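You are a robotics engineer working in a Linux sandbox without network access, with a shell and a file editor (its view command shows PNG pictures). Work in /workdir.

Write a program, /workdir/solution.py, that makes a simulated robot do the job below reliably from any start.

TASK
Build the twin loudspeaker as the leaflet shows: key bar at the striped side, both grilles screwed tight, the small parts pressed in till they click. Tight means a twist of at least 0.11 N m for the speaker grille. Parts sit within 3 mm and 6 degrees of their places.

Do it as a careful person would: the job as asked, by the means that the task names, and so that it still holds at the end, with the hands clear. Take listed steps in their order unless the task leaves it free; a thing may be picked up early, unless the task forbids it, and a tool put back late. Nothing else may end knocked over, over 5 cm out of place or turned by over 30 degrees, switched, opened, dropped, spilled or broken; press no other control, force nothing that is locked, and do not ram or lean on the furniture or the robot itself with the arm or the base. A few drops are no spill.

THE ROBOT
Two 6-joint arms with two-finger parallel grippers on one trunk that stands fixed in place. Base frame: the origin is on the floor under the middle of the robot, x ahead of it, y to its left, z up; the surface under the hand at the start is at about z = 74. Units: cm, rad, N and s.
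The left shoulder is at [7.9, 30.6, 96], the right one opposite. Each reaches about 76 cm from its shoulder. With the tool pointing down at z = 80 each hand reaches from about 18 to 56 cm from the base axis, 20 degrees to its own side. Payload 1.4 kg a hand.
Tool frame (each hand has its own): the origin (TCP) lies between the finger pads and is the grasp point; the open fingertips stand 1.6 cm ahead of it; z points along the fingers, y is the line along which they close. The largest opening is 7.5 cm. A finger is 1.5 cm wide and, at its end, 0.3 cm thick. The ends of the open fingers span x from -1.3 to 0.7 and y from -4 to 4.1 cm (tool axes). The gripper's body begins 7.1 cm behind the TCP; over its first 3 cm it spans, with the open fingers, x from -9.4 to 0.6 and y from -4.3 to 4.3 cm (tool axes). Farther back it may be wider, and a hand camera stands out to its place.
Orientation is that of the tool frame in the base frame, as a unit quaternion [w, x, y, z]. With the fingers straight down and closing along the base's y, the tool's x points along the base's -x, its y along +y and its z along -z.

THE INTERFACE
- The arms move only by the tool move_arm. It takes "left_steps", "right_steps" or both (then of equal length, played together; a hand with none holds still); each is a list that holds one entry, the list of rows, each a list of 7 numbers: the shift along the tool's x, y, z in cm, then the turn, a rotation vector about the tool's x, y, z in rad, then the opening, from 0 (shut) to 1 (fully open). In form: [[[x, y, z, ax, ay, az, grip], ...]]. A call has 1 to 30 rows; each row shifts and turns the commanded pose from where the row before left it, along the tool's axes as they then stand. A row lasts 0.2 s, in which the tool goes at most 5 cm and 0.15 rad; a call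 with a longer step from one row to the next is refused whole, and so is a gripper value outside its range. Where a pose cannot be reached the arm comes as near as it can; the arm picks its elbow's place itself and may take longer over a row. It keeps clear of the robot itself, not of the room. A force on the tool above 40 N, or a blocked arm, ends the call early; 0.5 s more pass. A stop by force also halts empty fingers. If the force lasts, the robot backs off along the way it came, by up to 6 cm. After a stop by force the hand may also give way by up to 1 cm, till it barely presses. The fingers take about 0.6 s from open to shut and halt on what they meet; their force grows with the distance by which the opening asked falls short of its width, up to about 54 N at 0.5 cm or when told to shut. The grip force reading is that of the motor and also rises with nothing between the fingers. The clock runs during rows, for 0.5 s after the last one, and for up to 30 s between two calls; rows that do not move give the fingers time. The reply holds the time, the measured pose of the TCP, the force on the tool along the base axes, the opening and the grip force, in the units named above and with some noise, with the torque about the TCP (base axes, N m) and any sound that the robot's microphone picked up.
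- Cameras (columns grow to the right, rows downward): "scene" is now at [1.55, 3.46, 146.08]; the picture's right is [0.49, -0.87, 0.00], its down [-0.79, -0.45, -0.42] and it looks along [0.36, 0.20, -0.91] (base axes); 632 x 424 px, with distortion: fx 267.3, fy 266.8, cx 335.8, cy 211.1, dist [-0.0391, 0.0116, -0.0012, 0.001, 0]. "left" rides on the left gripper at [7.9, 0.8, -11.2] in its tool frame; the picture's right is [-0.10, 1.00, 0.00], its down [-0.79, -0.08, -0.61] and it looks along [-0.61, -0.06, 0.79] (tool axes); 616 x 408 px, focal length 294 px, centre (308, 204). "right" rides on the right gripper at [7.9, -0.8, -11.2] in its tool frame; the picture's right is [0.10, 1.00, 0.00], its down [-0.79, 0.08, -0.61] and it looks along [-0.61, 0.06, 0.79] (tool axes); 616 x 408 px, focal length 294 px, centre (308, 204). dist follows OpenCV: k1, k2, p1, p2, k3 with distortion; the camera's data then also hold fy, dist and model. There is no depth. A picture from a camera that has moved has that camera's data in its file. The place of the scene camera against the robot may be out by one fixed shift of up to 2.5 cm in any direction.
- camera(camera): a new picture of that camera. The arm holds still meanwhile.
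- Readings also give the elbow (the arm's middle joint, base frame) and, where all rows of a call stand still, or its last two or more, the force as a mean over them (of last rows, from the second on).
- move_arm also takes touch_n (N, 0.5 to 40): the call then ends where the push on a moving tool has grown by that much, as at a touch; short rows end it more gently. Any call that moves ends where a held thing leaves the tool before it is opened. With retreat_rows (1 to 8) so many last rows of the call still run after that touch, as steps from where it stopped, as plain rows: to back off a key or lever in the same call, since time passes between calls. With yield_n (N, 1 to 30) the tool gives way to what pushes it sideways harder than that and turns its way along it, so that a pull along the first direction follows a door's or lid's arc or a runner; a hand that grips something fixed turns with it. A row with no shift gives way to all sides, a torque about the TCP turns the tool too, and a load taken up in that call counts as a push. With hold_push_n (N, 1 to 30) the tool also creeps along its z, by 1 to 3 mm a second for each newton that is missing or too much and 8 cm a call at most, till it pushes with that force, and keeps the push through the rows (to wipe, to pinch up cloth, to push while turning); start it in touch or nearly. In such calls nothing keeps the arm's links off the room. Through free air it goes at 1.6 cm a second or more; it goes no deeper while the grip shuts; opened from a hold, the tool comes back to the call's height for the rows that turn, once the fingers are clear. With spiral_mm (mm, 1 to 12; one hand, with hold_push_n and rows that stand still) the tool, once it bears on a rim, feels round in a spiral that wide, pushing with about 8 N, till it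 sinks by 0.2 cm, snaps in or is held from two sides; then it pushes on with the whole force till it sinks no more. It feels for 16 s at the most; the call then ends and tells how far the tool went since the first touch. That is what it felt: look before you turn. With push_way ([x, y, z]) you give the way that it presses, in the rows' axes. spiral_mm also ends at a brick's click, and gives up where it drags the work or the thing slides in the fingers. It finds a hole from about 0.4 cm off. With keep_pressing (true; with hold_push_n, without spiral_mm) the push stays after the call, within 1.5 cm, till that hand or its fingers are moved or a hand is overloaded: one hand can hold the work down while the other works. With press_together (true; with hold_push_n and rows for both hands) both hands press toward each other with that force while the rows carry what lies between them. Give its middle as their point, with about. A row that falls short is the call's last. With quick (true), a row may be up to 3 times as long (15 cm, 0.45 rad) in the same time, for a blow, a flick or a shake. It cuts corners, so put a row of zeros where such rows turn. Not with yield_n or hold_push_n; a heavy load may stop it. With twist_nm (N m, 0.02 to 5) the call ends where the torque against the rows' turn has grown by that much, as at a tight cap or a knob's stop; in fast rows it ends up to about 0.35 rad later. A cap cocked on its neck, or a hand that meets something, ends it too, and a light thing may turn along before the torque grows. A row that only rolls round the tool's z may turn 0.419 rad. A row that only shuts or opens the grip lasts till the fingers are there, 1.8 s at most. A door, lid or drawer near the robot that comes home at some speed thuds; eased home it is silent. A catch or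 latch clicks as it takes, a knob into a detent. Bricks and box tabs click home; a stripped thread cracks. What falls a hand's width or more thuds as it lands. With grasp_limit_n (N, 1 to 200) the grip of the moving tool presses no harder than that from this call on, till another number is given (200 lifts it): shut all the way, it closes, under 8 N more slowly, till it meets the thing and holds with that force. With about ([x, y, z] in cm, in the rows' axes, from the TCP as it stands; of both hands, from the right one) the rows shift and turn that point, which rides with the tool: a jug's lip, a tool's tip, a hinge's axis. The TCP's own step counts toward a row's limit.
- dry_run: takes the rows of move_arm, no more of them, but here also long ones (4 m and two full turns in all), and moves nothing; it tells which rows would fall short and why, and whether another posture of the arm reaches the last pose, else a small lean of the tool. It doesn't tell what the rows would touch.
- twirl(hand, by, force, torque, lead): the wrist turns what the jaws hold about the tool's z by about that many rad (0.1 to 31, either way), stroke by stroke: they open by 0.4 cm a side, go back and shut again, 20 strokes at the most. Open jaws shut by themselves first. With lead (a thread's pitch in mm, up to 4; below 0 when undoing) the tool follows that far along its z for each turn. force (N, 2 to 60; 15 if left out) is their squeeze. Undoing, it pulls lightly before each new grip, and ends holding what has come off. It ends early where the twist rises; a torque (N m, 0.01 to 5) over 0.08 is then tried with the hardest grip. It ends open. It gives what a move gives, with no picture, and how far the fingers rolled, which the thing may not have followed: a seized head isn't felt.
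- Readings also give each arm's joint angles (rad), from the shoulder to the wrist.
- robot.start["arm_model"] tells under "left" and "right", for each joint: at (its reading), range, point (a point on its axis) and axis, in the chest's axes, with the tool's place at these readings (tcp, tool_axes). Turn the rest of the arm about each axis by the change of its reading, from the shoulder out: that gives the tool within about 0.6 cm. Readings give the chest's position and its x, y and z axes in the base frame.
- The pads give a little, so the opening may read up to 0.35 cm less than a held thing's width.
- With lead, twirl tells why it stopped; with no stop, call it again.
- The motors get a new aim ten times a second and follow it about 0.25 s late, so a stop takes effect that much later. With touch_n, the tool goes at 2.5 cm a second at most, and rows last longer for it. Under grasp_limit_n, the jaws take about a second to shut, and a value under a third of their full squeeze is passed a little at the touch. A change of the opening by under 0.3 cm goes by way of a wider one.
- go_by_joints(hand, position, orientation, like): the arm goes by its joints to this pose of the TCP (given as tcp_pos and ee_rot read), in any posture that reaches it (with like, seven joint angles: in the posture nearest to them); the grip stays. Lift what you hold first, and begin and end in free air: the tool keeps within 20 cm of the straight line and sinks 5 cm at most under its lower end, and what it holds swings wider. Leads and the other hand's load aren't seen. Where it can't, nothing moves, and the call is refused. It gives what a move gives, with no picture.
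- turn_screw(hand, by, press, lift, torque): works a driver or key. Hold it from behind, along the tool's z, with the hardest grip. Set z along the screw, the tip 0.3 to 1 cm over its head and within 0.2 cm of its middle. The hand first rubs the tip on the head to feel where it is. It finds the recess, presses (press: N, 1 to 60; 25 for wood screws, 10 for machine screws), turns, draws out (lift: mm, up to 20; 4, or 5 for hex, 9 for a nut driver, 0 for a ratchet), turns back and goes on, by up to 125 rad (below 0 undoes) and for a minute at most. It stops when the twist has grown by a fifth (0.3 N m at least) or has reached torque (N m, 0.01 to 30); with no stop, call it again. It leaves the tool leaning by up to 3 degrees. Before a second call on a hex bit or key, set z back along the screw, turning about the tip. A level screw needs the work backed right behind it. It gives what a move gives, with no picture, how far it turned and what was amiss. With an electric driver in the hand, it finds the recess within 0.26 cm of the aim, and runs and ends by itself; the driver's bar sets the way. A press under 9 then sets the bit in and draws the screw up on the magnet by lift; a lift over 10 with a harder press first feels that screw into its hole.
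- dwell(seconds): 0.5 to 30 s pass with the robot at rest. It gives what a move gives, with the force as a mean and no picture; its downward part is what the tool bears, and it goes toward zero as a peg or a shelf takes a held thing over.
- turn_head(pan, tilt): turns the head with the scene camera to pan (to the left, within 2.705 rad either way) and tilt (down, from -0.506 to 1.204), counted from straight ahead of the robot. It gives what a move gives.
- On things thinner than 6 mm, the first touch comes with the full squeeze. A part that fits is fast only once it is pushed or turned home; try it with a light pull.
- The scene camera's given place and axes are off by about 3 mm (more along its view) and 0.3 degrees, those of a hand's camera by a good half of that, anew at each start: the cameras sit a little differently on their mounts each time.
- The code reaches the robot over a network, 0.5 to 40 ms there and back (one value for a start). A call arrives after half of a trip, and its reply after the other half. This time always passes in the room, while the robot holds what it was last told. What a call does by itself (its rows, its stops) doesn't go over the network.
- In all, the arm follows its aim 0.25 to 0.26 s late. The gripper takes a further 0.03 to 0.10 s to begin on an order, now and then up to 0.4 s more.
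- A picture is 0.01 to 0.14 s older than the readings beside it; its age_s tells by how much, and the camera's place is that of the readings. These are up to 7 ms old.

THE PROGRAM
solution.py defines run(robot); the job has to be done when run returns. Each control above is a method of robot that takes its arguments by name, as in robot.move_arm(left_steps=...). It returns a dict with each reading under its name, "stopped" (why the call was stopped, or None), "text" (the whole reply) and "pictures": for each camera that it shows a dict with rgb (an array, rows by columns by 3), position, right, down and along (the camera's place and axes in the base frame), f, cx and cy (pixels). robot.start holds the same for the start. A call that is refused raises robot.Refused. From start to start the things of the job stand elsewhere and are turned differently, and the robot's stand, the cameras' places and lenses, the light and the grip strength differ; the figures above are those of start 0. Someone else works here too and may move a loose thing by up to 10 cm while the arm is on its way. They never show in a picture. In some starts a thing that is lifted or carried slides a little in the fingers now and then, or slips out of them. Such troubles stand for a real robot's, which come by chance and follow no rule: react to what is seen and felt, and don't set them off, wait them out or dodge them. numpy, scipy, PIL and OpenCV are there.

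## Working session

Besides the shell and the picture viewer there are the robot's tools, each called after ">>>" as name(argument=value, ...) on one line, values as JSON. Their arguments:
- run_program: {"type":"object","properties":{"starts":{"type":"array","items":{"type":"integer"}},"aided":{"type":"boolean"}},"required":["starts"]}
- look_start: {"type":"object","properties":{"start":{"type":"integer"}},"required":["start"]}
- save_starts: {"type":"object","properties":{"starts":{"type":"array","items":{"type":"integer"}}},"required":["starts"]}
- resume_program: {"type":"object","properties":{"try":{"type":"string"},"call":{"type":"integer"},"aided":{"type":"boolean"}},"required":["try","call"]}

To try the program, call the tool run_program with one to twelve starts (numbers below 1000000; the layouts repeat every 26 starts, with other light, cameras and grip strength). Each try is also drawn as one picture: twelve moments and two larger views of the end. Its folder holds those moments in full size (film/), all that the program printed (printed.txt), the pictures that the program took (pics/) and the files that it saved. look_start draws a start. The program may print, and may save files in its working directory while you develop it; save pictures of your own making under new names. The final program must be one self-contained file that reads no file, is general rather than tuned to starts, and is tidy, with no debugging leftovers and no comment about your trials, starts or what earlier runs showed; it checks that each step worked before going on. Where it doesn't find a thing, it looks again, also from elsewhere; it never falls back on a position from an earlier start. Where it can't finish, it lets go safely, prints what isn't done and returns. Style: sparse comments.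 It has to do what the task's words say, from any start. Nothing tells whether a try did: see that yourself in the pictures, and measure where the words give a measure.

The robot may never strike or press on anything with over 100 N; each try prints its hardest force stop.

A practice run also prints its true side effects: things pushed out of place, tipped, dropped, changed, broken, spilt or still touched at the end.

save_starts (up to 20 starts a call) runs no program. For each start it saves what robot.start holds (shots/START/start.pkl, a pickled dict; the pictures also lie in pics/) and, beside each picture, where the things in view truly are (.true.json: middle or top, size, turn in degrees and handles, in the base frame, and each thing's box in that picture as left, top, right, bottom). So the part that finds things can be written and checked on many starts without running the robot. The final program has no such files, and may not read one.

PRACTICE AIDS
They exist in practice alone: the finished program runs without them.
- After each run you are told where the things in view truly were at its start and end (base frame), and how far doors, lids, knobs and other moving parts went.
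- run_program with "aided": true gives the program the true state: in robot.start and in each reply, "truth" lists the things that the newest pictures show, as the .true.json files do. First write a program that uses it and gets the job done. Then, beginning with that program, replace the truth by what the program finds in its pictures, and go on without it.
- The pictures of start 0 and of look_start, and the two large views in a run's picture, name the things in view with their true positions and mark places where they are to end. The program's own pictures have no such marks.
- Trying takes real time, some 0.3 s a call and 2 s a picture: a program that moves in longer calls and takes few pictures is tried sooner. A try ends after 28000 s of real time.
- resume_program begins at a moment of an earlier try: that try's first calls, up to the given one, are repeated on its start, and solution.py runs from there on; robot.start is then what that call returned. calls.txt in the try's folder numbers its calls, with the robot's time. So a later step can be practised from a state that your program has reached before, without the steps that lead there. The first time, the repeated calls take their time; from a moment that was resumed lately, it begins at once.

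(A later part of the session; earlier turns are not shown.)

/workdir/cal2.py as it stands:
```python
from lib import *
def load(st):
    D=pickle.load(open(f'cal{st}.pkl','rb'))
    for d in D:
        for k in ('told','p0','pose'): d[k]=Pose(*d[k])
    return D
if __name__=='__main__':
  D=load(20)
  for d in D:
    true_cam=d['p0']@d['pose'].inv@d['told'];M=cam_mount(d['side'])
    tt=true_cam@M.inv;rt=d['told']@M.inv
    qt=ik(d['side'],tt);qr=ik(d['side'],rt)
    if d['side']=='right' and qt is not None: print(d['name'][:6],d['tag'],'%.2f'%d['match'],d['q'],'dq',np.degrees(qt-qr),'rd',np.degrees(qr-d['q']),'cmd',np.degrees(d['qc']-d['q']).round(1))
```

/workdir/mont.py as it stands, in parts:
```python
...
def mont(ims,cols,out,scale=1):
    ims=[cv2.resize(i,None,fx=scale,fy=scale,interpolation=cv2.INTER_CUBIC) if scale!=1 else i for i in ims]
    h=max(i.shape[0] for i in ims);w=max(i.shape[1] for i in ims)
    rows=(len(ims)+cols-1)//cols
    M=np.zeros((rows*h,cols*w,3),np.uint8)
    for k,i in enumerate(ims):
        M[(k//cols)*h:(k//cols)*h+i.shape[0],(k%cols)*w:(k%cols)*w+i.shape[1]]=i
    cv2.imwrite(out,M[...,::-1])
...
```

```bash
cd /workdir; cat src/b_track.py src/c_hand.py src/d_parts.py
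```

```text
# ---------------------------------------------------------------- shapes and edge tracking

ANY, LIGHT, DARK, TEAL, RED, BLUE, GREEN, YELLOW, GREY = range(9)
CUES = unit([(0, 0, 0), (1, 1, 1), (-1, -1, -1), (-1, 0.35, 0.65), (1, -0.6, -0.4), (-0.7, -0.3, 1),
             (-0.8, 1, -0.2), (0.6, 0.4, -1), (1, -0.5, -0.5)])


class Shape:
    """Solids that hide things and sampled edges, in a part's own frame.

    An edge has the part's material on its left. Its cues tell how that side differs from the other:
    one for when the wall under the edge faces the camera, one for when it faces away."""

    def __init__(self, gap=0.25):
        self.gap = gap
        self.boxes, self.drums, self.cones = [], [], []
        self.E = np.zeros((0, 9))
        self.pen(1)

    def pen(self, weight, facing=ANY, away=None):
        self.ink = [weight, facing, facing if away is None else away]
        return self

    def add(self, P, T):
        self.E = np.r_[self.E, np.c_[P, T, np.tile(self.ink, (len(P), 1))]]
        return self

    def line(self, a, b, trim=0.06):
        a, b = np.array(a, float), np.array(b, float)
        d, t = norm(b - a) - 2 * trim, unit(b - a)
        n = max(1, int(round(d / self.gap)))
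        return self.add(a + t * (trim + (np.arange(n)[:, None] + 0.5) * d / n), np.tile(t, (n, 1)))

    def rect(self, x, y, hx, hy, z, trim=0.06, hole=False):
        xy = [(x - hx, y - hy), (x + hx, y - hy), (x + hx, y + hy), (x - hx, y + hy)][::-1 if hole else 1]
        for a, b in zip(xy, xy[1:] + xy[:1]):
            self.line([*a, z], [*b, z], trim)
        return self

    def uprights(self, x, y, hx, hy, z0, z1):
        for a, b in ((1, 1), (1, -1), (-1, 1), (-1, -1)):
            self.line([x + a * hx, y + b * hy, z0], [x + a * hx, y + b * hy, z1])
        return self

    def ring(self, x, y, r, z, hole=False):
        n = max(12, int(round(2 * PI * r / self.gap)))
        a = (np.arange(n) + 0.5) * 2 * PI / n
        return self.add(np.c_[x + r * np.cos(a), y + r * np.sin(a), np.full(n, z)],
                        np.c_[-np.sin(a), np.cos(a), np.zeros(n)] * (-1 if hole else 1))

    def flank(self, x, y, r0, z0, r1, z1):
        self.cones.append((x, y, r0, z0, r1, z1, self.ink))
        return self

    def box(self, x, y, hx, hy, z0, z1, holes=()):
        self.boxes.append((np.array([x - hx, y - hy, z0]), np.array([x + hx, y + hy, z1]), holes))
        return self

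    def drum(self, x, y, r, z0, z1, bore=0.0):
        self.drums.append((x, y, r, z0, z1, bore))
        return self

    def include(self, other, pose, edges=True):
        """Take in another shape that stands upright, turned by a multiple of a right angle."""
        for lo, hi, holes in other.boxes:
            a, b = pose(lo), pose(hi)
            holes = [(*pose([x, y, 0])[:2], r) for x, y, r in holes]
            self.boxes.append((np.minimum(a, b), np.maximum(a, b), holes))
        h = pose.p[2]
        self.drums += [(*pose([x, y, 0])[:2], r, z0 + h, z1 + h, b) for x, y, r, z0, z1, b in other.drums]
        if edges:
            self.cones += [(*pose([x, y, 0])[:2], r0, z0 + h, r1, z1 + h, i) for x, y, r0, z0, r1, z1, i in other.cones]
            self.E = np.r_[self.E, np.c_[pose(other.E[:, :3]), other.E[:, 3:6] @ pose.R.T, other.E[:, 6:]]]
        return self

    def edges(self, eye):
        """Points, tangents, weights and cues of all samples, with the outlines of round bodies seen from eye."""
        rows = [self.E]
        for x, y, r0, z0, r1, z1, ink in self.cones:
            d = np.hypot(eye[0] - x, eye[1] - y)
            c = (r0 * (z1 - z0) + (r1 - r0) * (eye[2] - z0)) / max(d * (z1 - z0), 1e-6)
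            if abs(c) < 0.95:
                n = max(2, int(round(np.hypot(z1 - z0, r1 - r0) / self.gap)))
                u = ((np.arange(n) + 0.5) / n)[:, None]
                for s in (1, -1):
                    a = np.arctan2(eye[1] - y, eye[0] - x) + s * np.arccos(c)
                    lo = np.array([x + r0 * np.cos(a), y + r0 * np.sin(a), z0])
                    hi = np.array([x + r1 * np.cos(a), y + r1 * np.sin(a), z1])
                    rows.append(np.c_[lo + u * (hi - lo), np.tile([*(s * unit(hi - lo)), *ink], (n, 1))])
        E = np.concatenate(rows)
        facing = (np.cross(E[:, 3:6], UP) * (eye - E[:, :3])).sum(1) > 0.3
        return E[:, :3], E[:, 3:6], E[:, 6], np.where(facing, E[:, 7], E[:, 8]).astype(int)

    def hides(self, P, eye, grow=-0.012):
        """Which of the points P lie behind a solid, seen from eye."""
        D = eye - P
        D = np.where(np.abs(D) < 1e-9, 1e-9, D)
        out = np.zeros(len(P), bool)

        def inside(t, x, y, r):
            return np.hypot(P[:, 0] + t * D[:, 0] - x, P[:, 1] + t * D[:, 1] - y) < r

        for lo, hi, holes in self.boxes:
            a, b = (lo - grow - P) / D, (hi + grow - P) / D
            t0, t1 = np.maximum(np.minimum(a, b).max(1), 0), np.minimum(np.maximum(a, b).min(1), 1)
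            hit = t0 < t1
            for x, y, r in holes:
                hit &= ~(inside(t0, x, y, r - grow) & inside(t1, x, y, r - grow))
            out |= hit
        dd = D[:, 0] ** 2 + D[:, 1] ** 2
        for x, y, r, z0, z1, bore in self.drums:
            ox, oy = P[:, 0] - x, P[:, 1] - y
            mid = -(ox * D[:, 0] + oy * D[:, 1]) / dd
            half = np.sqrt(np.maximum(mid ** 2 - (ox ** 2 + oy ** 2 - (r + grow) ** 2) / dd, 0))
            a, b = (z0 - grow - P[:, 2]) / D[:, 2], (z1 + grow - P[:, 2]) / D[:, 2]
            t0 = np.maximum(np.maximum(mid - half, np.minimum(a, b)), 0)
            t1 = np.minimum(np.minimum(mid + half, np.maximum(a, b)), 1)
            hit = t0 < t1
            if bore:
                hit &= ~(inside(t0, x, y, bore - grow) & inside(t1, x, y, bore - grow))
            out |= hit
        return out


class View:
    """A picture, its lens, and the camera's pose as far as it is known."""

    def __init__(self, pic):
        self.rgb = np.ascontiguousarray(pic["rgb"])
        self.h, self.w = self.rgb.shape[:2]
        self.f = np.array([pic["f"], pic.get("fy", pic["f"])], float)
        self.c = np.array([pic["cx"], pic["cy"]], float) - 0.5
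        self.dist = np.array(pic["dist"], float) if "dist" in pic else None
        U, _, V = np.linalg.svd(np.c_[pic["right"], pic["down"], pic["along"]])
        self.told = Pose(pic["position"], U @ V)
        self.cam = self.told
        self.blind = np.zeros((self.h, self.w), bool)
        soft = cv2.GaussianBlur(self.rgb.astype(np.float32), (0, 0), 0.6)
        self.tone = 110 * np.log(1 + soft / 40)
        self.slope = None

    def lens(self, Q):
        x = Q[..., :2] / np.maximum(Q[..., 2:], 0.5)
        if self.dist is not None:
            k1, k2, p1, p2, k3 = self.dist
            r = np.minimum((x ** 2).sum(-1), 3.0)
            a, b = x[..., 0], x[..., 1]
            g = 1 + r * (k1 + r * (k2 + r * k3))
            x = np.stack([a * g + 2 * p1 * a * b + p2 * (r + 2 * a * a),
                          b * g + p1 * (r + 2 * b * b) + 2 * p2 * a * b], -1)
        return x * self.f + self.c

    def project(self, P):
        return self.lens(self.cam.inv(P))

    def ray(self, uv):
        x = (np.asarray(uv, float) - self.c) / self.f
        one = np.ones(x.shape[:-1] + (1,))
        y = x
        for _ in range(0 if self.dist is None else 6):
            y = y + x - (self.lens(np.concatenate([y, one], -1)) - self.c) / self.f
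        return np.concatenate([y, one], -1) @ self.cam.R.T

    def at_height(self, uv, z):
        d = self.ray(uv)
        return self.cam.p + d * ((z - self.cam.p[2]) / np.minimum(d[..., 2:], -1e-3))

    def clear(self, uv, border=3):
        u, v = uv[..., 0], uv[..., 1]
        ok = (u > border) & (u < self.w - 1 - border) & (v > border) & (v < self.h - 1 - border)
        return ok & ~self.blind[np.clip(np.rint(v), 0, self.h - 1).astype(int),
                                np.clip(np.rint(u), 0, self.w - 1).astype(int)]

    def sample(self, uv, img=None):
        uv = np.asarray(uv, np.float32)
        flat_uv = uv.reshape(-1, 2)
        pad = np.zeros((-len(flat_uv) % 512, 2), np.float32)
        grid = np.r_[flat_uv, pad].reshape(-1, 512, 2)
        img = self.tone if img is None else img
        out = cv2.remap(img, grid, None, cv2.INTER_LINEAR, borderMode=cv2.BORDER_REPLICATE)
        return out.reshape(-1, *img.shape[2:])[:len(flat_uv)].reshape(*uv.shape[:-1], *img.shape[2:])

    def outline(self, shape, pose, others=()):
        """The visible edge samples of a shape: points, pixels, inward pixel normals, weights and cues."""
        eye = pose.inv(self.cam.p)
        P, T, W, C = shape.edges(eye)
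        Q = self.cam.inv(pose(P))
        uv = self.lens(Q)
        k = np.flatnonzero(self.clear(uv) & (Q[:, 2] > 3))
        k = k[~shape.hides(P[k], eye)]
        for other, at, grow in others:
            k = k[~other.hides(at.inv(pose(P[k])), at.inv(self.cam.p), grow)]
        t = (self.project(pose(P[k] + 0.01 * T[k])) - uv[k]) * 100 * shape.gap
        return P[k], uv[k], unit(t)[:, ::-1] * [1, -1], W[k] * np.minimum(norm(t) / 3, 1), C[k]

    def snap(self, uv, n, cue, reach):
        """Offset to the likeliest edge near each sample, and its strength."""
        s = np.arange(-reach - 1, reach + 1.25, 0.5)
        t = n[:, ::-1] * [1, -1]
        pts = uv[:, None, None] + s[None, :, None, None] * n[:, None, None] \
            + np.array([-1.0, 0, 1.0])[None, None, :, None] * t[:, None, None]
        prof = self.sample(pts).mean(2)
        step = (prof[:, 2:] - prof[:, :-2]) / np.sqrt(3)
        g = np.where(cue[:, None] == ANY, norm(step), (step * CUES[cue][:, None]).sum(2))
        ok = self.clear(pts[:, 1:-1, 1], 1)
        mid = g[:, 1:-1]
        peak = (mid >= g[:, :-2]) & (mid > g[:, 2:]) & (mid > 0) & ok[:, :-2] & ok[:, 2:]
        score = peak * mid / (np.abs(mid) + 8) * np.exp(-0.7 * (s[2:-2] / reach) ** 2)
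        i, j = np.arange(len(uv)), score.argmax(1) + 1
        a, b, c = g[i, j - 1], g[i, j], g[i, j + 1]
        found = score.max(1) > 0
        return found * (s[j + 1] + 0.25 * (a - c) / np.minimum(a - 2 * b + c, -1e-6)), b * found

    def shift_scores(self, uv, n, w, cue, reach):
        """How well the samples lie on edges, for every picture shift up to reach."""
        r = int(min(reach, 79))
        if self.slope is None:
            self.slope = [np.pad(cv2.Sobel(self.tone, cv2.CV_32F, i, 1 - i, scale=0.125 / 3 ** 0.5)
                                 * ~self.blind[..., None], ((80, 80), (80, 80), (0, 0))) for i in (1, 0)]
        px = np.rint(uv).astype(int) + 80
        lo, hi = px.min(0) - r, px.max(0) + r + 1
        gx, gy = (g[lo[1]:hi[1], lo[0]:hi[0]] for g in self.slope)
        way = np.rint(np.arctan2(n[:, 1], n[:, 0]) / (PI / 8)).astype(int) % np.where(cue == ANY, 8, 16)
        total = np.zeros((2 * r + 1, 2 * r + 1), np.float32)
        for c in set(cue):
            ax, ay = (gx, gy) if c == ANY else (g @ CUES[c].astype(np.float32) for g in (gx, gy))
            for k in set(way[cue == c]):
                co, si = float(np.cos(k * PI / 8)), float(np.sin(k * PI / 8))
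                across, along = ax * co + ay * si, ay * co - ax * si
                g = (across ** 2 - along ** 2).sum(2) if c == ANY else across * np.abs(across) - along ** 2
                g = np.maximum(g, 0)
                g = cv2.GaussianBlur(g / (g + 6), (0, 0), 0.8)
                pick = (cue == c) & (way == k)
                for (u, v), wk in zip(px[pick] - lo, w[pick]):
                    total += wk * g[v - r:v + r + 1, u - r:u + r + 1]
        return total / max(w.sum(), 1e-6)


class Fit:
    def __init__(self, pose, info, match, count):
        self.pose, self.info, self.match, self.count = pose, info, match, count

    def __repr__(self):
        return "match %.2f of %d" % (self.match, self.count)


def prior_info(sigma):
    return np.diag(1 / np.asarray(sigma, float) ** 2)


def track(view, shape, start, info, others=(), reaches=(5, 3, 2, 1.5, 1.5), mean=None):
    """Refine a shape's pose in a view; info is the prior's information about mean."""
    pose, mean = start, mean or start
    H, match, total = np.zeros((6, 6)), 0.0, 0.0
    for reach in reaches:
        P, uv, n, w, cue = view.outline(shape, pose, others)
        if len(P) < 6:
            return Fit(pose, np.zeros((6, 6)), 0.0, 0)
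        d, g = view.snap(uv, n, cue, reach)
        goal = ((uv + d[:, None] * n) * n).sum(1)
        sure = g * g / (g * g + 25)
        X = pose(P)
        dn = np.stack([((view.project(X + e * 0.01) - uv) * n).sum(1) * 100 for e in np.eye(3)], 1)
        J = np.c_[dn, np.cross(X - pose.p, dn)]
        scale = min(1.0, 60 / w.sum()) / 0.5 ** 2
        for width in (reach, 0.7 * reach, 0.5 * reach):
            r = goal - (view.project(pose(P)) * n).sum(1)
            k = scale * w * sure / (1 + (r / max(width, 0.6)) ** 2) ** 2
            H = J.T @ (J * k[:, None])
            pose = pose.nudged(np.linalg.solve(H + info, J.T @ (k * r) + info @ mean.minus(pose)))
        r = goal - (view.project(pose(P)) * n).sum(1)
        total = w.sum()
        match = (w * g * g / (g * g + 4) * np.exp(-(r / 0.9) ** 2)).sum() / total
    return Fit(pose, H, match, total)


def seek(view, shape, start, info, reach, others=(), turns=(0.0,), reaches=(5, 4, 3, 2, 1.5, 1.5), tries=3):
    """Like track, after a coarse search over picture shifts and turns about the vertical."""
    found = []
    for a in turns:
        pose = start.nudged([0, 0, 0, 0, 0, a])
        P, uv, n, w, cue = view.outline(shape, pose, others)
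        if len(P) < 6:
            continue
        k = slice(None, None, max(1, len(P) // 300))
        score = view.shift_scores(uv[k], n[k], w[k], cue[k], reach)
        peaks = np.argwhere(score == ndimage.maximum_filter(score, 5))
        for v, u in peaks[np.argsort(-score[tuple(peaks.T)])[:tries]]:
            found.append((score[v, u], pose, pose(P).mean(0), np.array([u, v]) - len(score) // 2))
    best = Fit(start, np.zeros((6, 6)), 0.0, 0)
    for _, pose, mid, shift in sorted(found, key=lambda f: -f[0])[:tries]:
        at = view.project(mid)
        G = np.stack([(view.project(mid + e * 0.01) - at) * 100 for e in np.eye(3)], 1)
        J = np.c_[G, -G @ skew(mid - pose.p)]
        pose = pose.nudged(np.linalg.solve(J.T @ J + info, J.T @ shift))
        fit = track(view, shape, pose, info, others, reaches, start)
        if fit.match > best.match:
            best = fit
    return best


def gripper_mask(view, mount, width):
    """The pixels of a hand camera that its own gripper covers."""
    mask = np.zeros((view.h, view.w), np.uint8)
    mask[288:] = 1
    tip = [(0.62, 0, 1.6), (0.62, 0.28, 1.6), (-0.55, 0, 1.55), (-0.55, 0.28, 1.55)]
    mid = [(0.62, 0, -1.2), (0.62, 0.78, -1.2), (-2.6, 0, -1.2)]
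    root = [(0.62, 2.4, -4.8), (0.62, 2.65, -5.5), (0.62, 2.65, -7), (0.62, 0.3, -5.5), (-6, 0.1, -5.5)]
    for s in (1, -1):
        for part in (tip + mid, mid + root):
            pts = (np.array(part) + [0, width / 2, 0]) * [1, s, 1]
            cv2.fillConvexPoly(mask, cv2.convexHull(np.rint(view.lens(mount.inv(pts))).astype(np.int32)), 1)
    return cv2.dilate(mask, np.ones((5, 5), np.uint8)) > 0


# ---------------------------------------------------------------- the parts
# Each frame has its origin under the part's middle. The case's striped side faces -y.

POSTS = [(a * 9.9, b * 4.4) for a in (-1, 1) for b in (1, -1)]
COLLARS = [(-6.4, 1.2), (6.4, 1.2)]
KEYS = {"red": -5.0, "white": -2.2, "yellow": 0.6, "knob": 4.6}
DECK = 4.4


def case_shape(inside=True):
    S = Shape()
    for s in (1, -1):
        S.box(0, s * 5.69, 11.3, 0.11, 0, 5).box(s * 11.19, 0, 0.11, 5.8, 0, 5)
    S.pen(1, LIGHT, TEAL).rect(0, 0, 11.28, 5.78, 5, 0.4).pen(1, TEAL).rect(0, 0, 11.28, 5.78, 0, 0.4)
    S.pen(0.7, LIGHT).rect(0, 0, 11.055, 5.555, 5, 0.3, hole=True)
    if not inside:
        return S
    for x, y in POSTS:
        S.box(x, y, 0.795, 0.795, 0.4, 4.41).pen(1, LIGHT).rect(x, y, 0.795, 0.795, 4.41, 0.25)
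        S.pen(1.5, LIGHT).rect(x, y, 0.29, 0.29, 4.41, 0.05, hole=True)
    S.pen(0.7, LIGHT)
    for x, y, u, v, half in ((5, 3.8, 2.79, 1.47, 0.45), (-5, 3.8, 2.79, 1.47, 0.45), (-4.8, -1.4, 3.79, 2.13, 0.7)):
        for a in (1, -1):
            for b in (1, -1):
                for bar in ((x + a * u, y + b * (v - half + 0.09), 0.09, half),
                            (x + a * (u - half + 0.09), y + b * v, half, 0.09)):
                    S.box(*bar, 0.4, 1.31).rect(*bar, 1.31, 0.1)
    for a in (1, -1):
        S.ring(4.8 + a * 2.7, -1.4 + a * 1.7, 0.29, 0.85)
    return S


def baffle_shape(loose=True):
    S = Shape()
    holes = [(*c, 1.955) for c in COLLARS] + [(0, 3.3, 1.03), (0, -0.5, 1.03)] + [(*p, 0.32) for p in POSTS]
    S.box(0, 0, 10.94, 5.44, 0.02, 0.48, holes)
    if loose:
        S.pen(1, LIGHT, DARK).rect(0, 0, 10.94, 5.44, 0.48, 0.2).pen(1, DARK).rect(0, 0, 10.94, 5.44, 0.02, 0.2)
    for x, y, r in holes:
        S.pen(1 if r > 1 else 2, LIGHT, DARK if loose else ANY).ring(x, y, r, 0.48, hole=True)
        if loose:
            S.pen(1, DARK).ring(x, y, r, 0.02, hole=True)
    S.pen(0.6, LIGHT)
    for x, y in COLLARS:
        S.drum(x, y, 2.495, 0.48, 0.92, 2.31).ring(x, y, 2.495, 0.92).ring(x, y, 2.31, 0.92, hole=True)
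    S.box(0, -3.8, 6.6, 1.2, 0.48, 1.4).rect(0, -3.8, 6.6, 1.2, 1.4, 0.3)
    for name, x in KEYS.items():
        S.pen(2, LIGHT).ring(x, -3.8, 0.32, 1.4, hole=True)
        if name != "knob":
            S.pen(1.2, LIGHT).ring(x, -3.8, 0.72, 1.4, hole=True).ring(x, -3.8, 0.91, 1.4)
    return S
```

```bash
cd /workdir; cat lib.py; cat dev/base0.py; cat cal3.py; cat mont.py grid.py
```

```text
import glob,pickle,time,sys
for _f in sorted(glob.glob('/workdir/src/*.py')): exec(compile(open(_f).read(),_f,'exec'))
from mont import mont
from grid import grid
np.set_printoptions(precision=2,suppress=True,linewidth=170)
def draw(view,items,k=2,box=None,gam=.7,flip=True):
    im=cv2.resize((255*(view.rgb/255.)**gam).astype(np.uint8),None,fx=k,fy=k,interpolation=cv2.INTER_CUBIC)
    for it in items:
        P,uv,n,w,cue=view.outline(*it)
        for u in uv: cv2.circle(im,tuple(np.rint(((u+.5)*k-.5)*8).astype(int)),6,(255,60,0),-1,cv2.LINE_AA,3)
    if box is not None:
        x0,y0,x1,y1=[int(max(0,b)*k) for b in box];im=im[y0:y1,x0:x1]
    return im[::-1,::-1].copy() if flip else im
def rectify(view,pose,z,hx,hy,k=60,gam=.7,st=1):
    xs=np.arange(-hx,hx,1/k);ys=np.arange(hy,-hy,-1/k)
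    X,Y=np.meshgrid(xs,ys);uv=view.project(pose(np.stack([X,Y,np.full_like(X,z)],-1)))
    im=cv2.remap((255*(view.rgb/255.)**gam).astype(np.uint8),uv.astype(np.float32),None,cv2.INTER_CUBIC)
    for x in np.arange(-int(hx),hx,st):
        for y in np.arange(-int(hy),hy,st):
            cv2.circle(im,(int(round((x+hx)*k)),int(round((hy-y)*k))),2 if x*y==0 else 1,(255,0,0),-1)
    return im
def bundle(make,th,views,poses,free,reaches=(4,3,2,2,1.5,1.5),psig=(1,1,1,.1,.1,.1),tsig=.2,others=None):
    th=dict(th);th0=dict(th);poses=list(poses);p0=list(poses);m=len(free)
    for reach in reaches:
        S=make(**th);D=[make(**{**th,k:th[k]+1e-5}) for k in free]
        N=m+6*len(views);H=np.zeros((N,N));b=np.zeros(N);rs=[]
        for i,(v,pose) in enumerate(zip(views,poses)):
            eye=pose.inv(v.cam.p);PA=S.edges(eye)[0]
            P,uv,n,w,cue=v.outline(S,pose,others[i] if others else ())
            from scipy.spatial import cKDTree
            idx=cKDTree(PA).query(P)[1]
            d,g=v.snap(uv,n,cue,reach);X=pose(P)
            dn=np.stack([((v.project(X+e*.01)-uv)*n).sum(1)*100 for e in np.eye(3)],1)
            J=np.zeros((len(P),N));J[:,m+6*i:m+6*i+6]=np.c_[dn,np.cross(X-pose.p,dn)]
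            for j,Sd in enumerate(D):
                Pd=Sd.edges(eye)[0]
                if len(Pd)==len(PA): J[:,j]=((((Pd-PA)[idx]*1e5)@pose.R.T)*dn).sum(1)
            k=w*g*g/(g*g+25)/(1+(d/max(.5*reach,.6))**2)**2/.25
            H+=J.T@(J*k[:,None]);b+=J.T@(k*d);rs.append((w*g*g/(g*g+4)*np.exp(-(d/.9)**2)).sum()/w.sum())
            I=prior_info(psig);H[m+6*i:m+6*i+6,m+6*i:m+6*i+6]+=I;b[m+6*i:m+6*i+6]+=I@p0[i].minus(pose)
        for j,k in enumerate(free): H[j,j]+=1/tsig**2;b[j]+=(th0[k]-th[k])/tsig**2
        x=np.linalg.solve(H,b)
        for j,k in enumerate(free): th[k]+=x[j]
        poses=[p.nudged(x[m+6*i:m+6*i+6]) for i,p in enumerate(poses)]
    sd=np.sqrt(np.diag(np.linalg.inv(H)))
    print('match',np.array(rs));print(', '.join(f'{k}={th[k]:.3f}({sd[j]:.3f})' for j,k in enumerate(free)))
    return th,poses
def hview(r,side,w=7.5):
    v=View(r['pictures'][side]);v.blind=gripper_mask(v,cam_mount(side),w);return v
import numpy as np, cv2, pickle, time
from scipy.spatial.transform import Rotation as Rot
np.set_printoptions(precision=2,suppress=True,linewidth=170)
def q2R(q): return Rot.from_quat([q[1],q[2],q[3],q[0]]).as_matrix()
def R2q(R):
    q=Rot.from_matrix(R).as_quat(); return [float(q[3]),float(q[0]),float(q[1]),float(q[2])]
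DOWN=np.diag([-1.,1,-1])
def Rz(a): c,s=np.cos(a),np.sin(a);return np.array([[c,-s,0],[s,c,0],[0,0,1]])
def Ry(a): c,s=np.cos(a),np.sin(a);return np.array([[c,0,s],[0,1,0],[-s,0,c]])
def Rx(a): c,s=np.cos(a),np.sin(a);return np.array([[1,0,0],[0,c,-s],[0,s,c]])
SG={'left':-1,'right':1}
LO=np.array([-2.583,-1.536,0.035,-1.536,0.035,-2.059]);HI=np.array([3.019,2.059,3.054,1.536,3.107,2.059])
def fk(side,q):
    s=SG[side];ph=q[1]+q[2]+q[3]
    R=Rz(s*q[0])@Ry(ph)@Rx(s*(q[4]-np.pi/2))@Rz(s*q[5])
    W=np.array([6,-30*s,96])+Rz(s*q[0])@(np.array([2,0,0])+Ry(q[1])@[0,0,26.4]+Ry(q[1]+q[2])@[-6,0,24.5]+Ry(ph)@[0,0,7.4])
    return W+R@[4.4,0,16.63],R
def ik(side,p,R):
    s=SG[side];W=p-R@[4.4,0,16.63]-[6,-30*s,96]
    a=np.arctan2(W[1],W[0]);M=Rz(-a)@R
    ph=np.arctan2(M[0,2],M[2,2])%(2*np.pi);b=np.arcsin(np.clip(-M[1,2],-1,1));c=np.arctan2(M[1,0],M[1,1])
    r=np.hypot(W[0],W[1])-2-7.4*np.sin(ph);z=W[2]-7.4*np.cos(ph)
    l1,l2,off=26.4,np.hypot(6,24.5),np.arctan2(6,24.5)
    ce=(r*r+z*z-l1*l1-l2*l2)/(2*l1*l2)
    if abs(ce)>1: return None
    e=np.arccos(ce);q2=np.arctan2(r,z)-np.arctan2(l2*np.sin(e),l1+l2*ce);q3=e+off
    return np.array([s*a,q2,q3,ph-q2-q3,np.pi/2+s*b,s*c])
def ok(q,m=0.03): return q is not None and np.all(q>LO+m) and np.all(q<HI-m) and q[2]>0.45
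class Arm:
    def __init__(s,robot,side):
        s.r=robot;s.side=side;s.last=robot.start;s.g=1.0
        s.p,s.R=s.pose()
    def q(s): return np.delete(np.array(s.last[s.side+'_joint angles']),2)
    def pose(s): return np.array(s.last[s.side+'_tcp_pos']),q2R(s.last[s.side+'_ee_rot'])
    def go(s,p,R=None,g=None,step=4.5,quiet=False,hold=0,**kw):
        R=s.R if R is None else R; p=np.array(p,float)
        if not ok(ik(s.side,p,R),0): print('UNREACH',p,ik(s.side,p,R)); return None
        if g is not None: s.g=g
        rv=Rot.from_matrix(s.R.T@R).as_rotvec()
        n=int(max(1,np.ceil(np.linalg.norm(p-s.p)/step),np.ceil(np.linalg.norm(rv)/0.14)))
        rows=[];Rc=s.R
        for i in range(n):
            rows.append([*map(float,Rc.T@(p-s.p)/n),*map(float,rv/n),s.g]);Rc=Rc@Rot.from_rotvec(rv/n).as_matrix()
        rows+=[[0,0,0,0,0,0,s.g]]*hold
        for i in range(0,len(rows),30):
            s.last=s.r.move_arm(**{s.side+'_steps':[rows[i:i+30]]},**kw)
        s.p,s.R=p,R
        mp,mR=s.pose()
        extra=[l for l in s.last['text'].split('\n') if not l.startswith(('clock','left_','right_','chest','head',s.side+' joints'))]
        if not quiet or extra: print(s.side,'to',p,'err',mp-p,np.degrees(Rot.from_matrix(mR@R.T).as_rotvec()),s.last['stopped'],'F',s.last[s.side+'_force'],'dq',np.degrees(s.q()-ik(s.side,p,R)),extra)
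        return s.last
def rows_from(poses,p0,R0,g):
    rows=[]
    for p,R in poses:
        rows.append([*map(float,R0.T@(p-p0)),*map(float,Rot.from_matrix(R0.T@R).as_rotvec()),g]);p0,R0=p,R
    return rows
def goj(s,p,R,hold=0):
    q0=ik(s.side,s.p,s.R);q1=ik(s.side,np.array(p,float),R)
    n=1
    while True:
        ps=[fk(s.side,q0+(q1-q0)*(i+1)/n) for i in range(n)]
        rows=np.array(rows_from(ps,s.p,s.R,s.g))
        if np.linalg.norm(rows[:,:3],axis=1).max()<4.8 and np.linalg.norm(rows[:,3:6],axis=1).max()<0.145: break
        n+=1
    rows=rows.tolist()+[[0,0,0,0,0,0,s.g]]*hold
    for i in range(0,len(rows),30):
        s.last=s.r.move_arm(**{s.side+'_steps':[rows[i:i+30]]})
        if 'out of reach' in s.last['text'] or s.last['stopped']: print(s.last['text']);s.p,s.R=s.pose();return
    s.p,s.R=ps[-1]
Arm.goj=goj
CAMP={'left':np.array([7.9,.75,-11.2]),'right':np.array([7.9,-.75,-11.2])}
def camR(side):
    s=SG[side];a=np.array([-.609,.06*s,.791]);r=np.array([.097*s,.995,0]);a/=np.linalg.norm(a);r-=a*(a@r);r/=np.linalg.norm(r)
    return np.stack([r,np.cross(a,r),a],1)
def lookpose(side,P,az,pitch,h,px=(308,100)):
    R=Rz(az)@Ry(-pitch)@DOWN
    d=R@camR(side)@[(px[0]-308)/293.7,(px[1]-204)/293.7,1]
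    cz=h-(-R@CAMP[side])[2]
    C=np.array(P)-d*(P[2]-cz)/d[2]
    return C-R@CAMP[side],R
from lib import *
from cal2 import load
def torques(side,q):
    pts,axes,tool=chain(side,q)
    coms=[(1,1.3,(pts[1]+pts[2])/2),(2,1.0,(pts[2]+pts[3])/2),(3,.45,(pts[3]+pts[4])/2),(4,.4,tool([-4.4,0,-15])),(5,.7,tool([-4.0,0,-9]))]
    return np.array([sum(m*9.81*axes[j]@np.cross(c-pts[j],-UP)/100 for k,m,c in coms if k>=j) for j in range(6)])
def design(side,q,groups):
    pts,axes,tool=chain(side,q);cam=tool@cam_mount(side)
    def rot(ax,at): return np.r_[np.cross(ax,cam.p-at),ax]
    J=np.array([rot(axes[j],pts[j]) for j in range(6)]).T
    cols=[];sig=[];names=[];t=torques(side,q);s=SIDES[side]
    def add(n,c,sg): cols.append(c);sig.append(sg);names.append(n)
    for i in range(3): add(f'mt{i}',np.r_[tool.R[:,i],0,0,0],.15);add(f'mr{i}',rot(tool.R[:,i],cam.p),.004)
    for j in range(6):
        add(f'o{j}',J[:,j],.03)
        if 'g' in groups and j: add(f'g{j}',J[:,j]*t[j],.02)
        if 'k' in groups: add(f'k{j}',J[:,j]*(q[j]-[.5,.3,1.7,1.1,1.57,0][j]),.01)
        if 'e' in groups: add(f's{j}',J[:,j]*np.sin(q[j]),.01);add(f'c{j}',J[:,j]*np.cos(q[j]),.01)
        if 'f' in groups: add(f'S{j}',J[:,j]*np.sin(2*q[j]),.005);add(f'C{j}',J[:,j]*np.cos(2*q[j]),.005)
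        if 'h' in groups and j: add(f'h{j}',J[:,j]*np.tanh(t[j]/.05),.01)
    if 'b' in groups:
        for i in range(3): add(f'bt{i}',np.r_[np.eye(3)[i],0,0,0],.3)
        for i in range(2): add(f'br{i}',rot(np.eye(3)[i],pts[0]),.01)
    if 'l' in groups:
        for j in range(4): add(f'l{j}',np.r_[unit(pts[j+1]-pts[j]),0,0,0],.1)
        add('lat',np.r_[axes[1],0,0,0],.1)
    if 't' in groups:
        for j in range(1,5):
            u=unit(pts[j]-pts[j-1]);add(f'tw{j}',rot(u,pts[j]),.005);add(f'tx{j}',rot(np.cross(u,axes[j]),pts[j]),.005)
    return np.array(cols).T,np.array(sig),names,cam
def fit(D,side,groups,show=False):
    D=[d for d in D if d['side']==side and d['match']>.6]
    names=None;x=None
    for d in D:
        M0=np.mean([(fk(side,e['q']).inv@e['told']).minus(cam_mount(side)) for e in D],0) if names is None else M0
        names=1
        d['qq']=ik(side,d['told']@cam_mount(side).nudged(M0).inv)
    rows=[]
    for d in D:
        A,sig,names,cam=design(side,d['qq'],groups)
        rows.append((A,cam))
    n=len(sig);x=np.zeros(n+6);sig=np.r_[sig,.03,.03,.005,.03,.03,.005]
    for it in range(4):
        H=np.diag(1/sig**2);b=-H@x;res=[]
        for d,(A,cam) in zip(D,rows):
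            k=n+(0 if d['name'][0]=='s' else 3)
            obj=d['p0'].nudged([x[k],x[k+1],0,0,0,x[k+2]])
            c=cam.nudged(A@x[:n])
            # the object's pose as it appears from the told camera
            pred=d['told']@c.inv@obj
            r=d['pose'].minus(pred)
            G=np.zeros((6,n+6));T=np.eye(6);T[:3,3:]=-skew(obj.p-c.p)
            G[:,:n]=-T@A;G[0,k]=G[1,k+1]=G[5,k+2]=1
            W=np.linalg.inv(np.linalg.inv(d['info']+np.eye(6)*1e-3)+np.diag([.02,.02,.02,.001,.001,.001])**2)
            W=W/(1+r@W@r/30)
            H+=G.T@W@G;b+=G.T@W@r;res.append(r)
        x=x+np.linalg.solve(H,b)
    res=np.array(res)*[10,10,10,57,57,57]
    far=np.array([d['tag']=='far' for d in D])
    print(side,groups,len(D),'rms mm/deg far',1.48*np.median(np.abs(res[far]),0),'max',np.abs(res).max(0))
    if show: print('  ',' '.join(f'{a}={v*(1 if a[:2] in("mt","bt") or a[0]=="l" else 57.3):.2f}' for a,v in zip(names,x)))
    return res,D
if __name__=='__main__':
  for st in (20,25):
    D=load(st)
    for side in SIDES:
        for g in ('','g','gb','ge','gbe','gblt','gbltefhk'): fit(D,side,g,g in('g','gbe'))
import pickle,numpy as np,cv2,sys
def mont(ims,cols,out,scale=1):
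    ims=[cv2.resize(i,None,fx=scale,fy=scale,interpolation=cv2.INTER_CUBIC) if scale!=1 else i for i in ims]
    h=max(i.shape[0] for i in ims);w=max(i.shape[1] for i in ims)
    rows=(len(ims)+cols-1)//cols
    M=np.zeros((rows*h,cols*w,3),np.uint8)
    for k,i in enumerate(ims):
        M[(k//cols)*h:(k//cols)*h+i.shape[0],(k%cols)*w:(k%cols)*w+i.shape[1]]=i
    cv2.imwrite(out,M[...,::-1])
if __name__=='__main__':
    for g in range(3):
        ims=[]
        for s in range(g*9,min(26,g*9+9)):
            try: d=pickle.load(open(f'shots/{s}/start.pkl','rb'))
            except: continue
            im=d['pictures']['scene']['rgb'].copy()
            cv2.putText(im,str(s),(5,25),0,1,(255,255,0),2)
            ims.append(im)
        mont(ims,3,f'v/scenes{g}.png')
import cv2,numpy as np

def grid(im,x0,y0,x1,y1,k,st=20,gam=0.7):
    c=cv2.resize((255*(im[y0:y1,x0:x1]/255.)**gam).astype(np.uint8),None,fx=k,fy=k,interpolation=cv2.INTER_CUBIC)
    for x in range((x0//st+1)*st,x1,st):
        X=int((x-x0+.5)*k);cv2.line(c,(X,0),(X,8),(255,255,0));cv2.putText(c,str(x),(X-12,20),0,.35,(255,255,0))
        for y in range((y0//st+1)*st,y1,st): cv2.circle(c,(X,int((y-y0+.5)*k)),1,(255,0,0),-1)
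    for y in range((y0//st+1)*st,y1,st):
        Y=int((y-y0+.5)*k);cv2.putText(c,str(y),(0,Y+4),0,.35,(255,255,0))
    return c
```

View /workdir/start0/pics/000_scene.png

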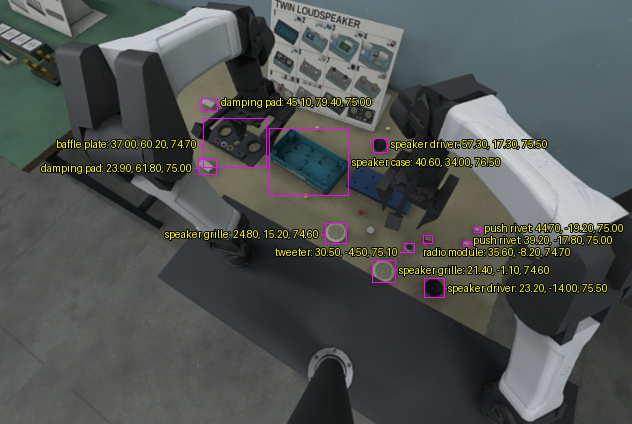

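```bash
cd /workdir; ls runs runs/* | head -80; ls shots/1 shots/1/pics; cat shots/1/pics/*scene*.true.json | head -60; cat solution.py
```

```text
runs:
002_start1
004_start16
005_start0
006_start0
007_start19
008_start20
008_start25

runs/002_start1:
pics

runs/004_start16:
calls.txt
film
film.png
out.pkl
pics
printed.txt
solution.py

runs/005_start0:
calls.txt
film
film.png
out.pkl
pics
printed.txt
solution.py

runs/006_start0:
calls.txt
film
film.png
out.pkl
pics
printed.txt
solution.py

runs/007_start19:
calls.txt
film
film.png
out.pkl
pics
printed.txt
solution.py

runs/008_start20:
calls.txt
film
film.png
out.pkl
pics
printed.txt
solution.py

runs/008_start25:
calls.txt
film
film.png
out.pkl
pics
printed.txt
solution.py
shots/1:
pics
start.pkl

shots/1/pics:
000_left.json
000_left.png
000_left.true.json
000_right.json
000_right.png
000_right.true.json
000_scene.json
000_scene.png
000_scene.true.json
{"time_s": 0.0, "things": [{"name": "speaker case", "centre": [62.1, -3.2, 76.5], "size": [22.6, 11.6, 5.0], "yaw": -93.0, "tilt": 0, "foot_top_z": [74.0, 79.0], "box": [284, 135, 376, 185]}, {"name": "battery pack", "centre": [59.1, 14.6, 74.9], "size": [7.0, 3.7, 1.8], "yaw": 146.0, "tilt": 0, "foot_top_z": [74.0, 75.8], "box": [248, 165, 274, 192]}, {"name": "amplifier board", "centre": [47.7, 43.1, 74.7], "size": [6.6, 4.6, 1.4], "yaw": -156.0, "tilt": 0, "foot_top_z": [74.0, 75.4], "box": [129, 214, 154, 242]}, {"name": "damping pad", "centre": [65.0, 40.6, 75.0], "size": [5.0, 2.4, 2.0], "yaw": 171.0, "tilt": 0, "foot_top_z": [74.0, 76.0], "box": [153, 158, 171, 178]}, {"name": "damping pad", "centre": [53.7, 33.3, 75.0], "size": [5.0, 2.4, 2.0], "yaw": 26.0, "tilt": 0, "foot_top_z": [74.0, 76.0], "box": [176, 190, 193, 213]}, {"name": "baffle plate", "centre": [42.1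, 17.2, 74.7], "size": [21.9, 10.9, 1.4], "yaw": 66.0, "tilt": 0, "foot_top_z": [74.0, 75.4], "box": [196, 208, 301, 275]}, {"name": "speaker driver", "centre": [71.5, -44.2, 75.5], "size": [4.4, 4.4, 3.0], "yaw": 152.0, "tilt": 0, "foot_top_z": [74.0, 77.0], "box": [474, 117, 483, 130]}, {"name": "speaker driver", "centre": [44.1, -13.2, 75.5], "size": [4.4, 4.4, 3.0], "yaw": 178.0, "tilt": 0, "foot_top_z": [74.0, 77.0], "box": [369, 208, 389, 227]}, {"name": "radio module", "centre": [32.5, -8.2, 74.7], "size": [1.8, 2.6, 1.4], "yaw": 39.0, "tilt": 0, "foot_top_z": [74.0, 75.4], "box": [357, 261, 371, 274]}, {"name": "push rivet", "centre": [45.6, -7.9, 75.0], "size": [1.4, 1.4, 2.0], "yaw": 22.0, "tilt": 0, "foot_top_z": [74.0, 75.9], "box": [353, 212, 359, 219]}, {"name": "push rivet", "centre": [39.1, -33.4, 75.0], "size": [1.4, 1.4, 2.0], "yaw": 111.0, "tilt": 0, "foot_top_z": [74.0, 75.9], "box": [466, 227, 473, 234]}, {"name": "push rivet", "centre": [37.1, -28.6, 75.0], "size": [1.4, 1.4, 2.0], "yaw": -88.0, "tilt": 0, "foot_top_z": [74.0, 75.9], "box": [448, 237, 455, 244]}, {"name": "speaker grille", "centre": [46.5, -40.6, 74.6], "size": [5.9, 5.9, 1.2], "yaw": -85.0, "tilt": 0, "foot_top_z": [74.0, 75.1], "box": [476, 193, 502, 215]}, {"name": "speaker grille", "centre": [33.6, -45.6, 74.6], "size": [5.9, 5.9, 1.2], "yaw": 101.0, "tilt": 0, "foot_top_z": [74.0, 75.1], "box": [513, 236, 542, 262]}, {"name": "tweeter", "centre": [49.5, -22.6, 75.1], "size": [2.7, 2.7, 2.2], "yaw": 80.0, "tilt": 0, "foot_top_z": [74.0, 76.2], "box": [408, 192, 420, 203]}, {"name": "bass tube", "centre": [36.1, -23.1, 75.7], "size": [2.7, 2.7, 3.4], "yaw": 1.0, "tilt": 0, "foot_top_z": [74.0, 77.4], "box": [422, 237, 436, 252]}]}import numpy as np, cv2, pickle, time
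from scipy.spatial.transform import Rotation as Rot
np.set_printoptions(precision=2,suppress=True,linewidth=170)
def q2R(q): return Rot.from_quat([q[1],q[2],q[3],q[0]]).as_matrix()
def R2q(R):
    q=Rot.from_matrix(R).as_quat(); return [float(q[3]),float(q[0]),float(q[1]),float(q[2])]
DOWN=np.diag([-1.,1,-1])
def Rz(a): c,s=np.cos(a),np.sin(a);return np.array([[c,-s,0],[s,c,0],[0,0,1]])
def Ry(a): c,s=np.cos(a),np.sin(a);return np.array([[c,0,s],[0,1,0],[-s,0,c]])
def Rx(a): c,s=np.cos(a),np.sin(a);return np.array([[1,0,0],[0,c,-s],[0,s,c]])
SG={'left':-1,'right':1}
LO=np.array([-2.583,-1.536,0.035,-1.536,0.035,-2.059]);HI=np.array([3.019,2.059,3.054,1.536,3.107,2.059])
def fk(side,q):
    s=SG[side];ph=q[1]+q[2]+q[3]
    R=Rz(s*q[0])@Ry(ph)@Rx(s*(q[4]-np.pi/2))@Rz(s*q[5])
    W=np.array([6,-30*s,96])+Rz(s*q[0])@(np.array([2,0,0])+Ry(q[1])@[0,0,26.4]+Ry(q[1]+q[2])@[-6,0,24.5]+Ry(ph)@[0,0,7.4])
    return W+R@[4.4,0,16.63],R
def ik(side,p,R):
    s=SG[side];W=p-R@[4.4,0,16.63]-[6,-30*s,96]
    a=np.arctan2(W[1],W[0]);M=Rz(-a)@R
    ph=np.arctan2(M[0,2],M[2,2])%(2*np.pi);b=np.arcsin(np.clip(-M[1,2],-1,1));c=np.arctan2(M[1,0],M[1,1])
    r=np.hypot(W[0],W[1])-2-7.4*np.sin(ph);z=W[2]-7.4*np.cos(ph)
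    l1,l2,off=26.4,np.hypot(6,24.5),np.arctan2(6,24.5)
    ce=(r*r+z*z-l1*l1-l2*l2)/(2*l1*l2)
    if abs(ce)>1: return None
    e=np.arccos(ce);q2=np.arctan2(r,z)-np.arctan2(l2*np.sin(e),l1+l2*ce);q3=e+off
    return np.array([s*a,q2,q3,ph-q2-q3,np.pi/2+s*b,s*c])
def ok(q,m=0.03): return q is not None and np.all(q>LO+m) and np.all(q<HI-m) and q[2]>0.45
class Arm:
    def __init__(s,robot,side):
        s.r=robot;s.side=side;s.last=robot.start;s.g=1.0
        s.p,s.R=s.pose()
    def q(s): return np.delete(np.array(s.last[s.side+'_joint angles']),2)
    def pose(s): return np.array(s.last[s.side+'_tcp_pos']),q2R(s.last[s.side+'_ee_rot'])
    def go(s,p,R=None,g=None,step=4.5,quiet=False,hold=0,**kw):
        R=s.R if R is None else R; p=np.array(p,float)
        if not ok(ik(s.side,p,R),0): print('UNREACH',p,ik(s.side,p,R)); return None
        if g is not None: s.g=g
        rv=Rot.from_matrix(s.R.T@R).as_rotvec()
        n=int(max(1,np.ceil(np.linalg.norm(p-s.p)/step),np.ceil(np.linalg.norm(rv)/0.14)))
        rows=[];Rc=s.R
        for i in range(n):
            rows.append([*map(float,Rc.T@(p-s.p)/n),*map(float,rv/n),s.g]);Rc=Rc@Rot.from_rotvec(rv/n).as_matrix()
        rows+=[[0,0,0,0,0,0,s.g]]*hold
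        for i in range(0,len(rows),30):
            s.last=s.r.move_arm(**{s.side+'_steps':[rows[i:i+30]]},**kw)
        s.p,s.R=p,R
        mp,mR=s.pose()
        extra=[l for l in s.last['text'].split('\n') if not l.startswith(('clock','left_','right_','chest','head',s.side+' joints'))]
        if not quiet or extra: print(s.side,'to',p,'err',mp-p,np.degrees(Rot.from_matrix(mR@R.T).as_rotvec()),s.last['stopped'],'F',s.last[s.side+'_force'],'dq',np.degrees(s.q()-ik(s.side,p,R)),extra)
        return s.last
def rows_from(poses,p0,R0,g):
    rows=[]
    for p,R in poses:
        rows.append([*map(float,R0.T@(p-p0)),*map(float,Rot.from_matrix(R0.T@R).as_rotvec()),g]);p0,R0=p,R
    return rows
def goj(s,p,R,hold=0):
    q0=ik(s.side,s.p,s.R);q1=ik(s.side,np.array(p,float),R)
    n=1
    while True:
        ps=[fk(s.side,q0+(q1-q0)*(i+1)/n) for i in range(n)]
        rows=np.array(rows_from(ps,s.p,s.R,s.g))
        if np.linalg.norm(rows[:,:3],axis=1).max()<4.8 and np.linalg.norm(rows[:,3:6],axis=1).max()<0.145: break
        n+=1
    rows=rows.tolist()+[[0,0,0,0,0,0,s.g]]*hold
    for i in range(0,len(rows),30):
        s.last=s.r.move_arm(**{s.side+'_steps':[rows[i:i+30]]})
        if 'out of reach' in s.last['text'] or s.last['stopped']: print(s.last['text']);s.p,s.R=s.pose();return
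    s.p,s.R=ps[-1]
Arm.goj=goj
CAMP={'left':np.array([7.9,.75,-11.2]),'right':np.array([7.9,-.75,-11.2])}
def camR(side):
    s=SG[side];a=np.array([-.609,.06*s,.791]);r=np.array([.097*s,.995,0]);a/=np.linalg.norm(a);r-=a*(a@r);r/=np.linalg.norm(r)
    return np.stack([r,np.cross(a,r),a],1)
def lookpose(side,P,az,pitch,h,px=(308,100)):
    R=Rz(az)@Ry(-pitch)@DOWN
    d=R@camR(side)@[(px[0]-308)/293.7,(px[1]-204)/293.7,1]
    cz=h-(-R@CAMP[side])[2]
    C=np.array(P)-d*(P[2]-cz)/d[2]
    return C-R@CAMP[side],R
def run(robot):
    A={s:Arm(robot,s) for s in SG}
    out=[];rng=np.random.default_rng(1)
    T={t['name']:t for t in robot.start['truth']}
    objs=[T['speaker case'],T['baffle plate']]
    for side in SG:
        a=A[side];o=A['left' if side=='right' else 'right']
        o.goj([24,-52*SG[o.side],104],Rz(-SG[o.side]*.9)@DOWN)
        n=0
        for k in range(3000):
            ob=objs[rng.integers(2)];P=np.array(ob['centre'])+[*rng.uniform(-4,4,2),0]
            az=np.arctan2(P[1]+30*SG[side],P[0]-6)+rng.uniform(-1.7,1.7)
            p,R=lookpose(side,P,az,rng.uniform(-.2,.6),rng.uniform(85,92),(308,100))
            q=ik(side,p,R)
            if not ok(q,.1) or (p+R@CAMP[side])[0]<22 or p[0]<26: continue
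            q0=ik(side,a.p,a.R)
            if min(fk(side,q0+(q-q0)*u)[0][2] for u in np.linspace(0,1,9))<84.5: continue
            a.goj(p,R,hold=1)
            out.append((ob,side,a.last,robot.camera(camera=side),'far',q));n+=1
            if n in (3,9):
                for j in range(6):
                    for sg in (1,-1):
                        qq=q.copy();qq[j]+=sg*.05
                        a.go(*fk(side,qq),quiet=True);a.go(p,R,quiet=True,hold=1)
                        out.append((ob,side,a.last,robot.camera(camera=side),f'j{j}{sg:+d}',q))
            if n>=26: break
    pickle.dump(out,open('out.pkl','wb'))
```

```bash
cd /workdir; ls v | head -80; cat > t1.py <<'E'
from lib import *
D=pickle.load(open('runs/006_start0/out.pkl','rb'))
for i,(n,s,r) in enumerate(D): print(i,n,s,r['pictures'][s]['position'])
E
python t1.py; cat runs/006_start0/printed.txt | tail -40
```

```text
a.png
b.png
c.png
d.png
scenes0.png
scenes1.png
scenes2.png
0 driver right [ 19.61 -18.01  92.15]
1 driver right [ 24.1  -14.28  95.65]
2 radio right [ 20.83 -20.3   83.77]
3 radio right [ 31.38 -12.25  92.29]
4 radio right [ 37.78 -25.57  85.11]
5 radio right [19.32 -2.85 85.35]
6 rivet right [ 22.3  -25.02  83.75]
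7 rivet right [ 34.63 -20.16  92.12]
8 tweeter right [ 18.29 -18.46  87.  ]
9 tweeter right [27.32 -8.91 95.71]
10 grille right [ 13.06 -18.4   91.5 ]
11 grille right [19.42 -6.09 99.83]
12 knob right [20.47 -9.1  91.69]
13 red right [23.83 -4.27 91.78]
14 tube right [47.21 -6.75 90.68]
15 battery left [36.77 51.25 83.77]
16 pad left [33.05 65.72 83.93]
17 amp left [15.05 61.47 84.19]
18 amp left [ 5.03 73.52 85.42]
19 amp left [30.56 63.99 85.39]
20 baffle left [31.77 56.04 97.68]
21 baffle left [27.31 51.65 88.57]
22 baffle left [40.48 55.21 95.82]
23 baffle left [33.03 64.73 95.89]
24 baffle left [36.54 59.93 95.76]
25 baffle left [37.63 60.53 95.53]
26 case left [33.92 34.28 99.9 ]
27 case left [26.86 33.22 91.41]
28 case left [ 41.26  34.48 100.46]
29 case left [ 40.31  34.61 100.47]
30 case left [40.36 27.76 98.56]
31 case left [40.13 40.44 98.41]
32 case left [39.93 34.01 98.32]
33 case left [41.26 33.66 98.32]
no driver 0 0.7 [ 0.74 -0.49  3.1  -0.17  1.57 -0.  ]
no radio 0 -0.35 None
no rivet 0 -0.35 [0.35 1.23 0.66 1.61 1.57 0.  ]
right to [26.92 -8.39 80.  ] err [0.11 0.07 3.62] [ 0.55 -0.5  -0.72] None F [2.0, 0.4, 0.9] dq [ 0.15 -9.46 -2.96 11.76  0.48  0.62] ["right hand out of reach, approached as far as the arm can: row 2 (row 2: the arm would meet the robot's body; short by 3.4 cm and 0.0 rad)"]
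no tweeter 0 -0.35 [0.81 1.22 0.66 1.61 1.57 0.  ]
right to [18.64 -6.61 80.  ] err [0.12 0.35 8.13] [ 0.55 -0.39 -0.64] None F [-0.6, -0.6, 3.1] dq [  0.5  -19.54 -10.99  29.87   0.82   0.87] ["right hand out of reach, approached as far as the arm can: row 2 (row 2: the arm would meet the robot's body; short by 4.2 cm and 0.0 rad)"]
no up grille
no up knob
no knob 0 -0.35 None
no red 0 0.0 None
no red 0 -0.35 None
no tube 0 0.0 None
no tube 0 -0.35 None
no driver2 0 0.7 None
no driver2 0 0.0 None
no driver2 0 -0.35 None
right to [58.28  0.66 88.  ] err [0.44 0.46 9.7 ] [ 1.65 -2.25 -0.04] None F [-5.0, -3.0, 0.3] dq [  0.1    2.66 -25.89  20.33   0.04   0.21] []
no battery 0 0.0 None
no battery 0 -0.35 None
no pad 0 0.0 None
no pad 0 -0.35 None
no amp 0 0.0 None
no amp 0 -0.35 None
no baffle 0 -0.3 None
no baffle -0.8 -0.3 None
no baffle 0.8 -0.3 None
no baffle 0 -0.3 None
no case 0 -0.3 [-0.12  1.17  0.38  1.89  1.57 -0.  ]
no case 0 -0.3 [-0.11  1.09  0.77  1.57  1.57  0.  ]
```

```bash
cd /workdir; cat > t1.py <<'E'
from lib import *
D=pickle.load(open('runs/006_start0/out.pkl','rb'))
ims=[]
for i,(n,s,r) in enumerate(D[:20]):
    im=r['pictures'][s]['rgb'][30:170,238:378][::-1,::-1]
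    im=cv2.resize((255*(im/255.)**.7).astype(np.uint8),None,fx=2.4,fy=2.4,interpolation=cv2.INTER_CUBIC)
    cv2.putText(im,f'{i} {n}',(5,20),0,.6,(255,255,0),1);ims.append(im)
mont(ims,5,'v/a.png')
E
python t1.py
```

```text
(no output)
```

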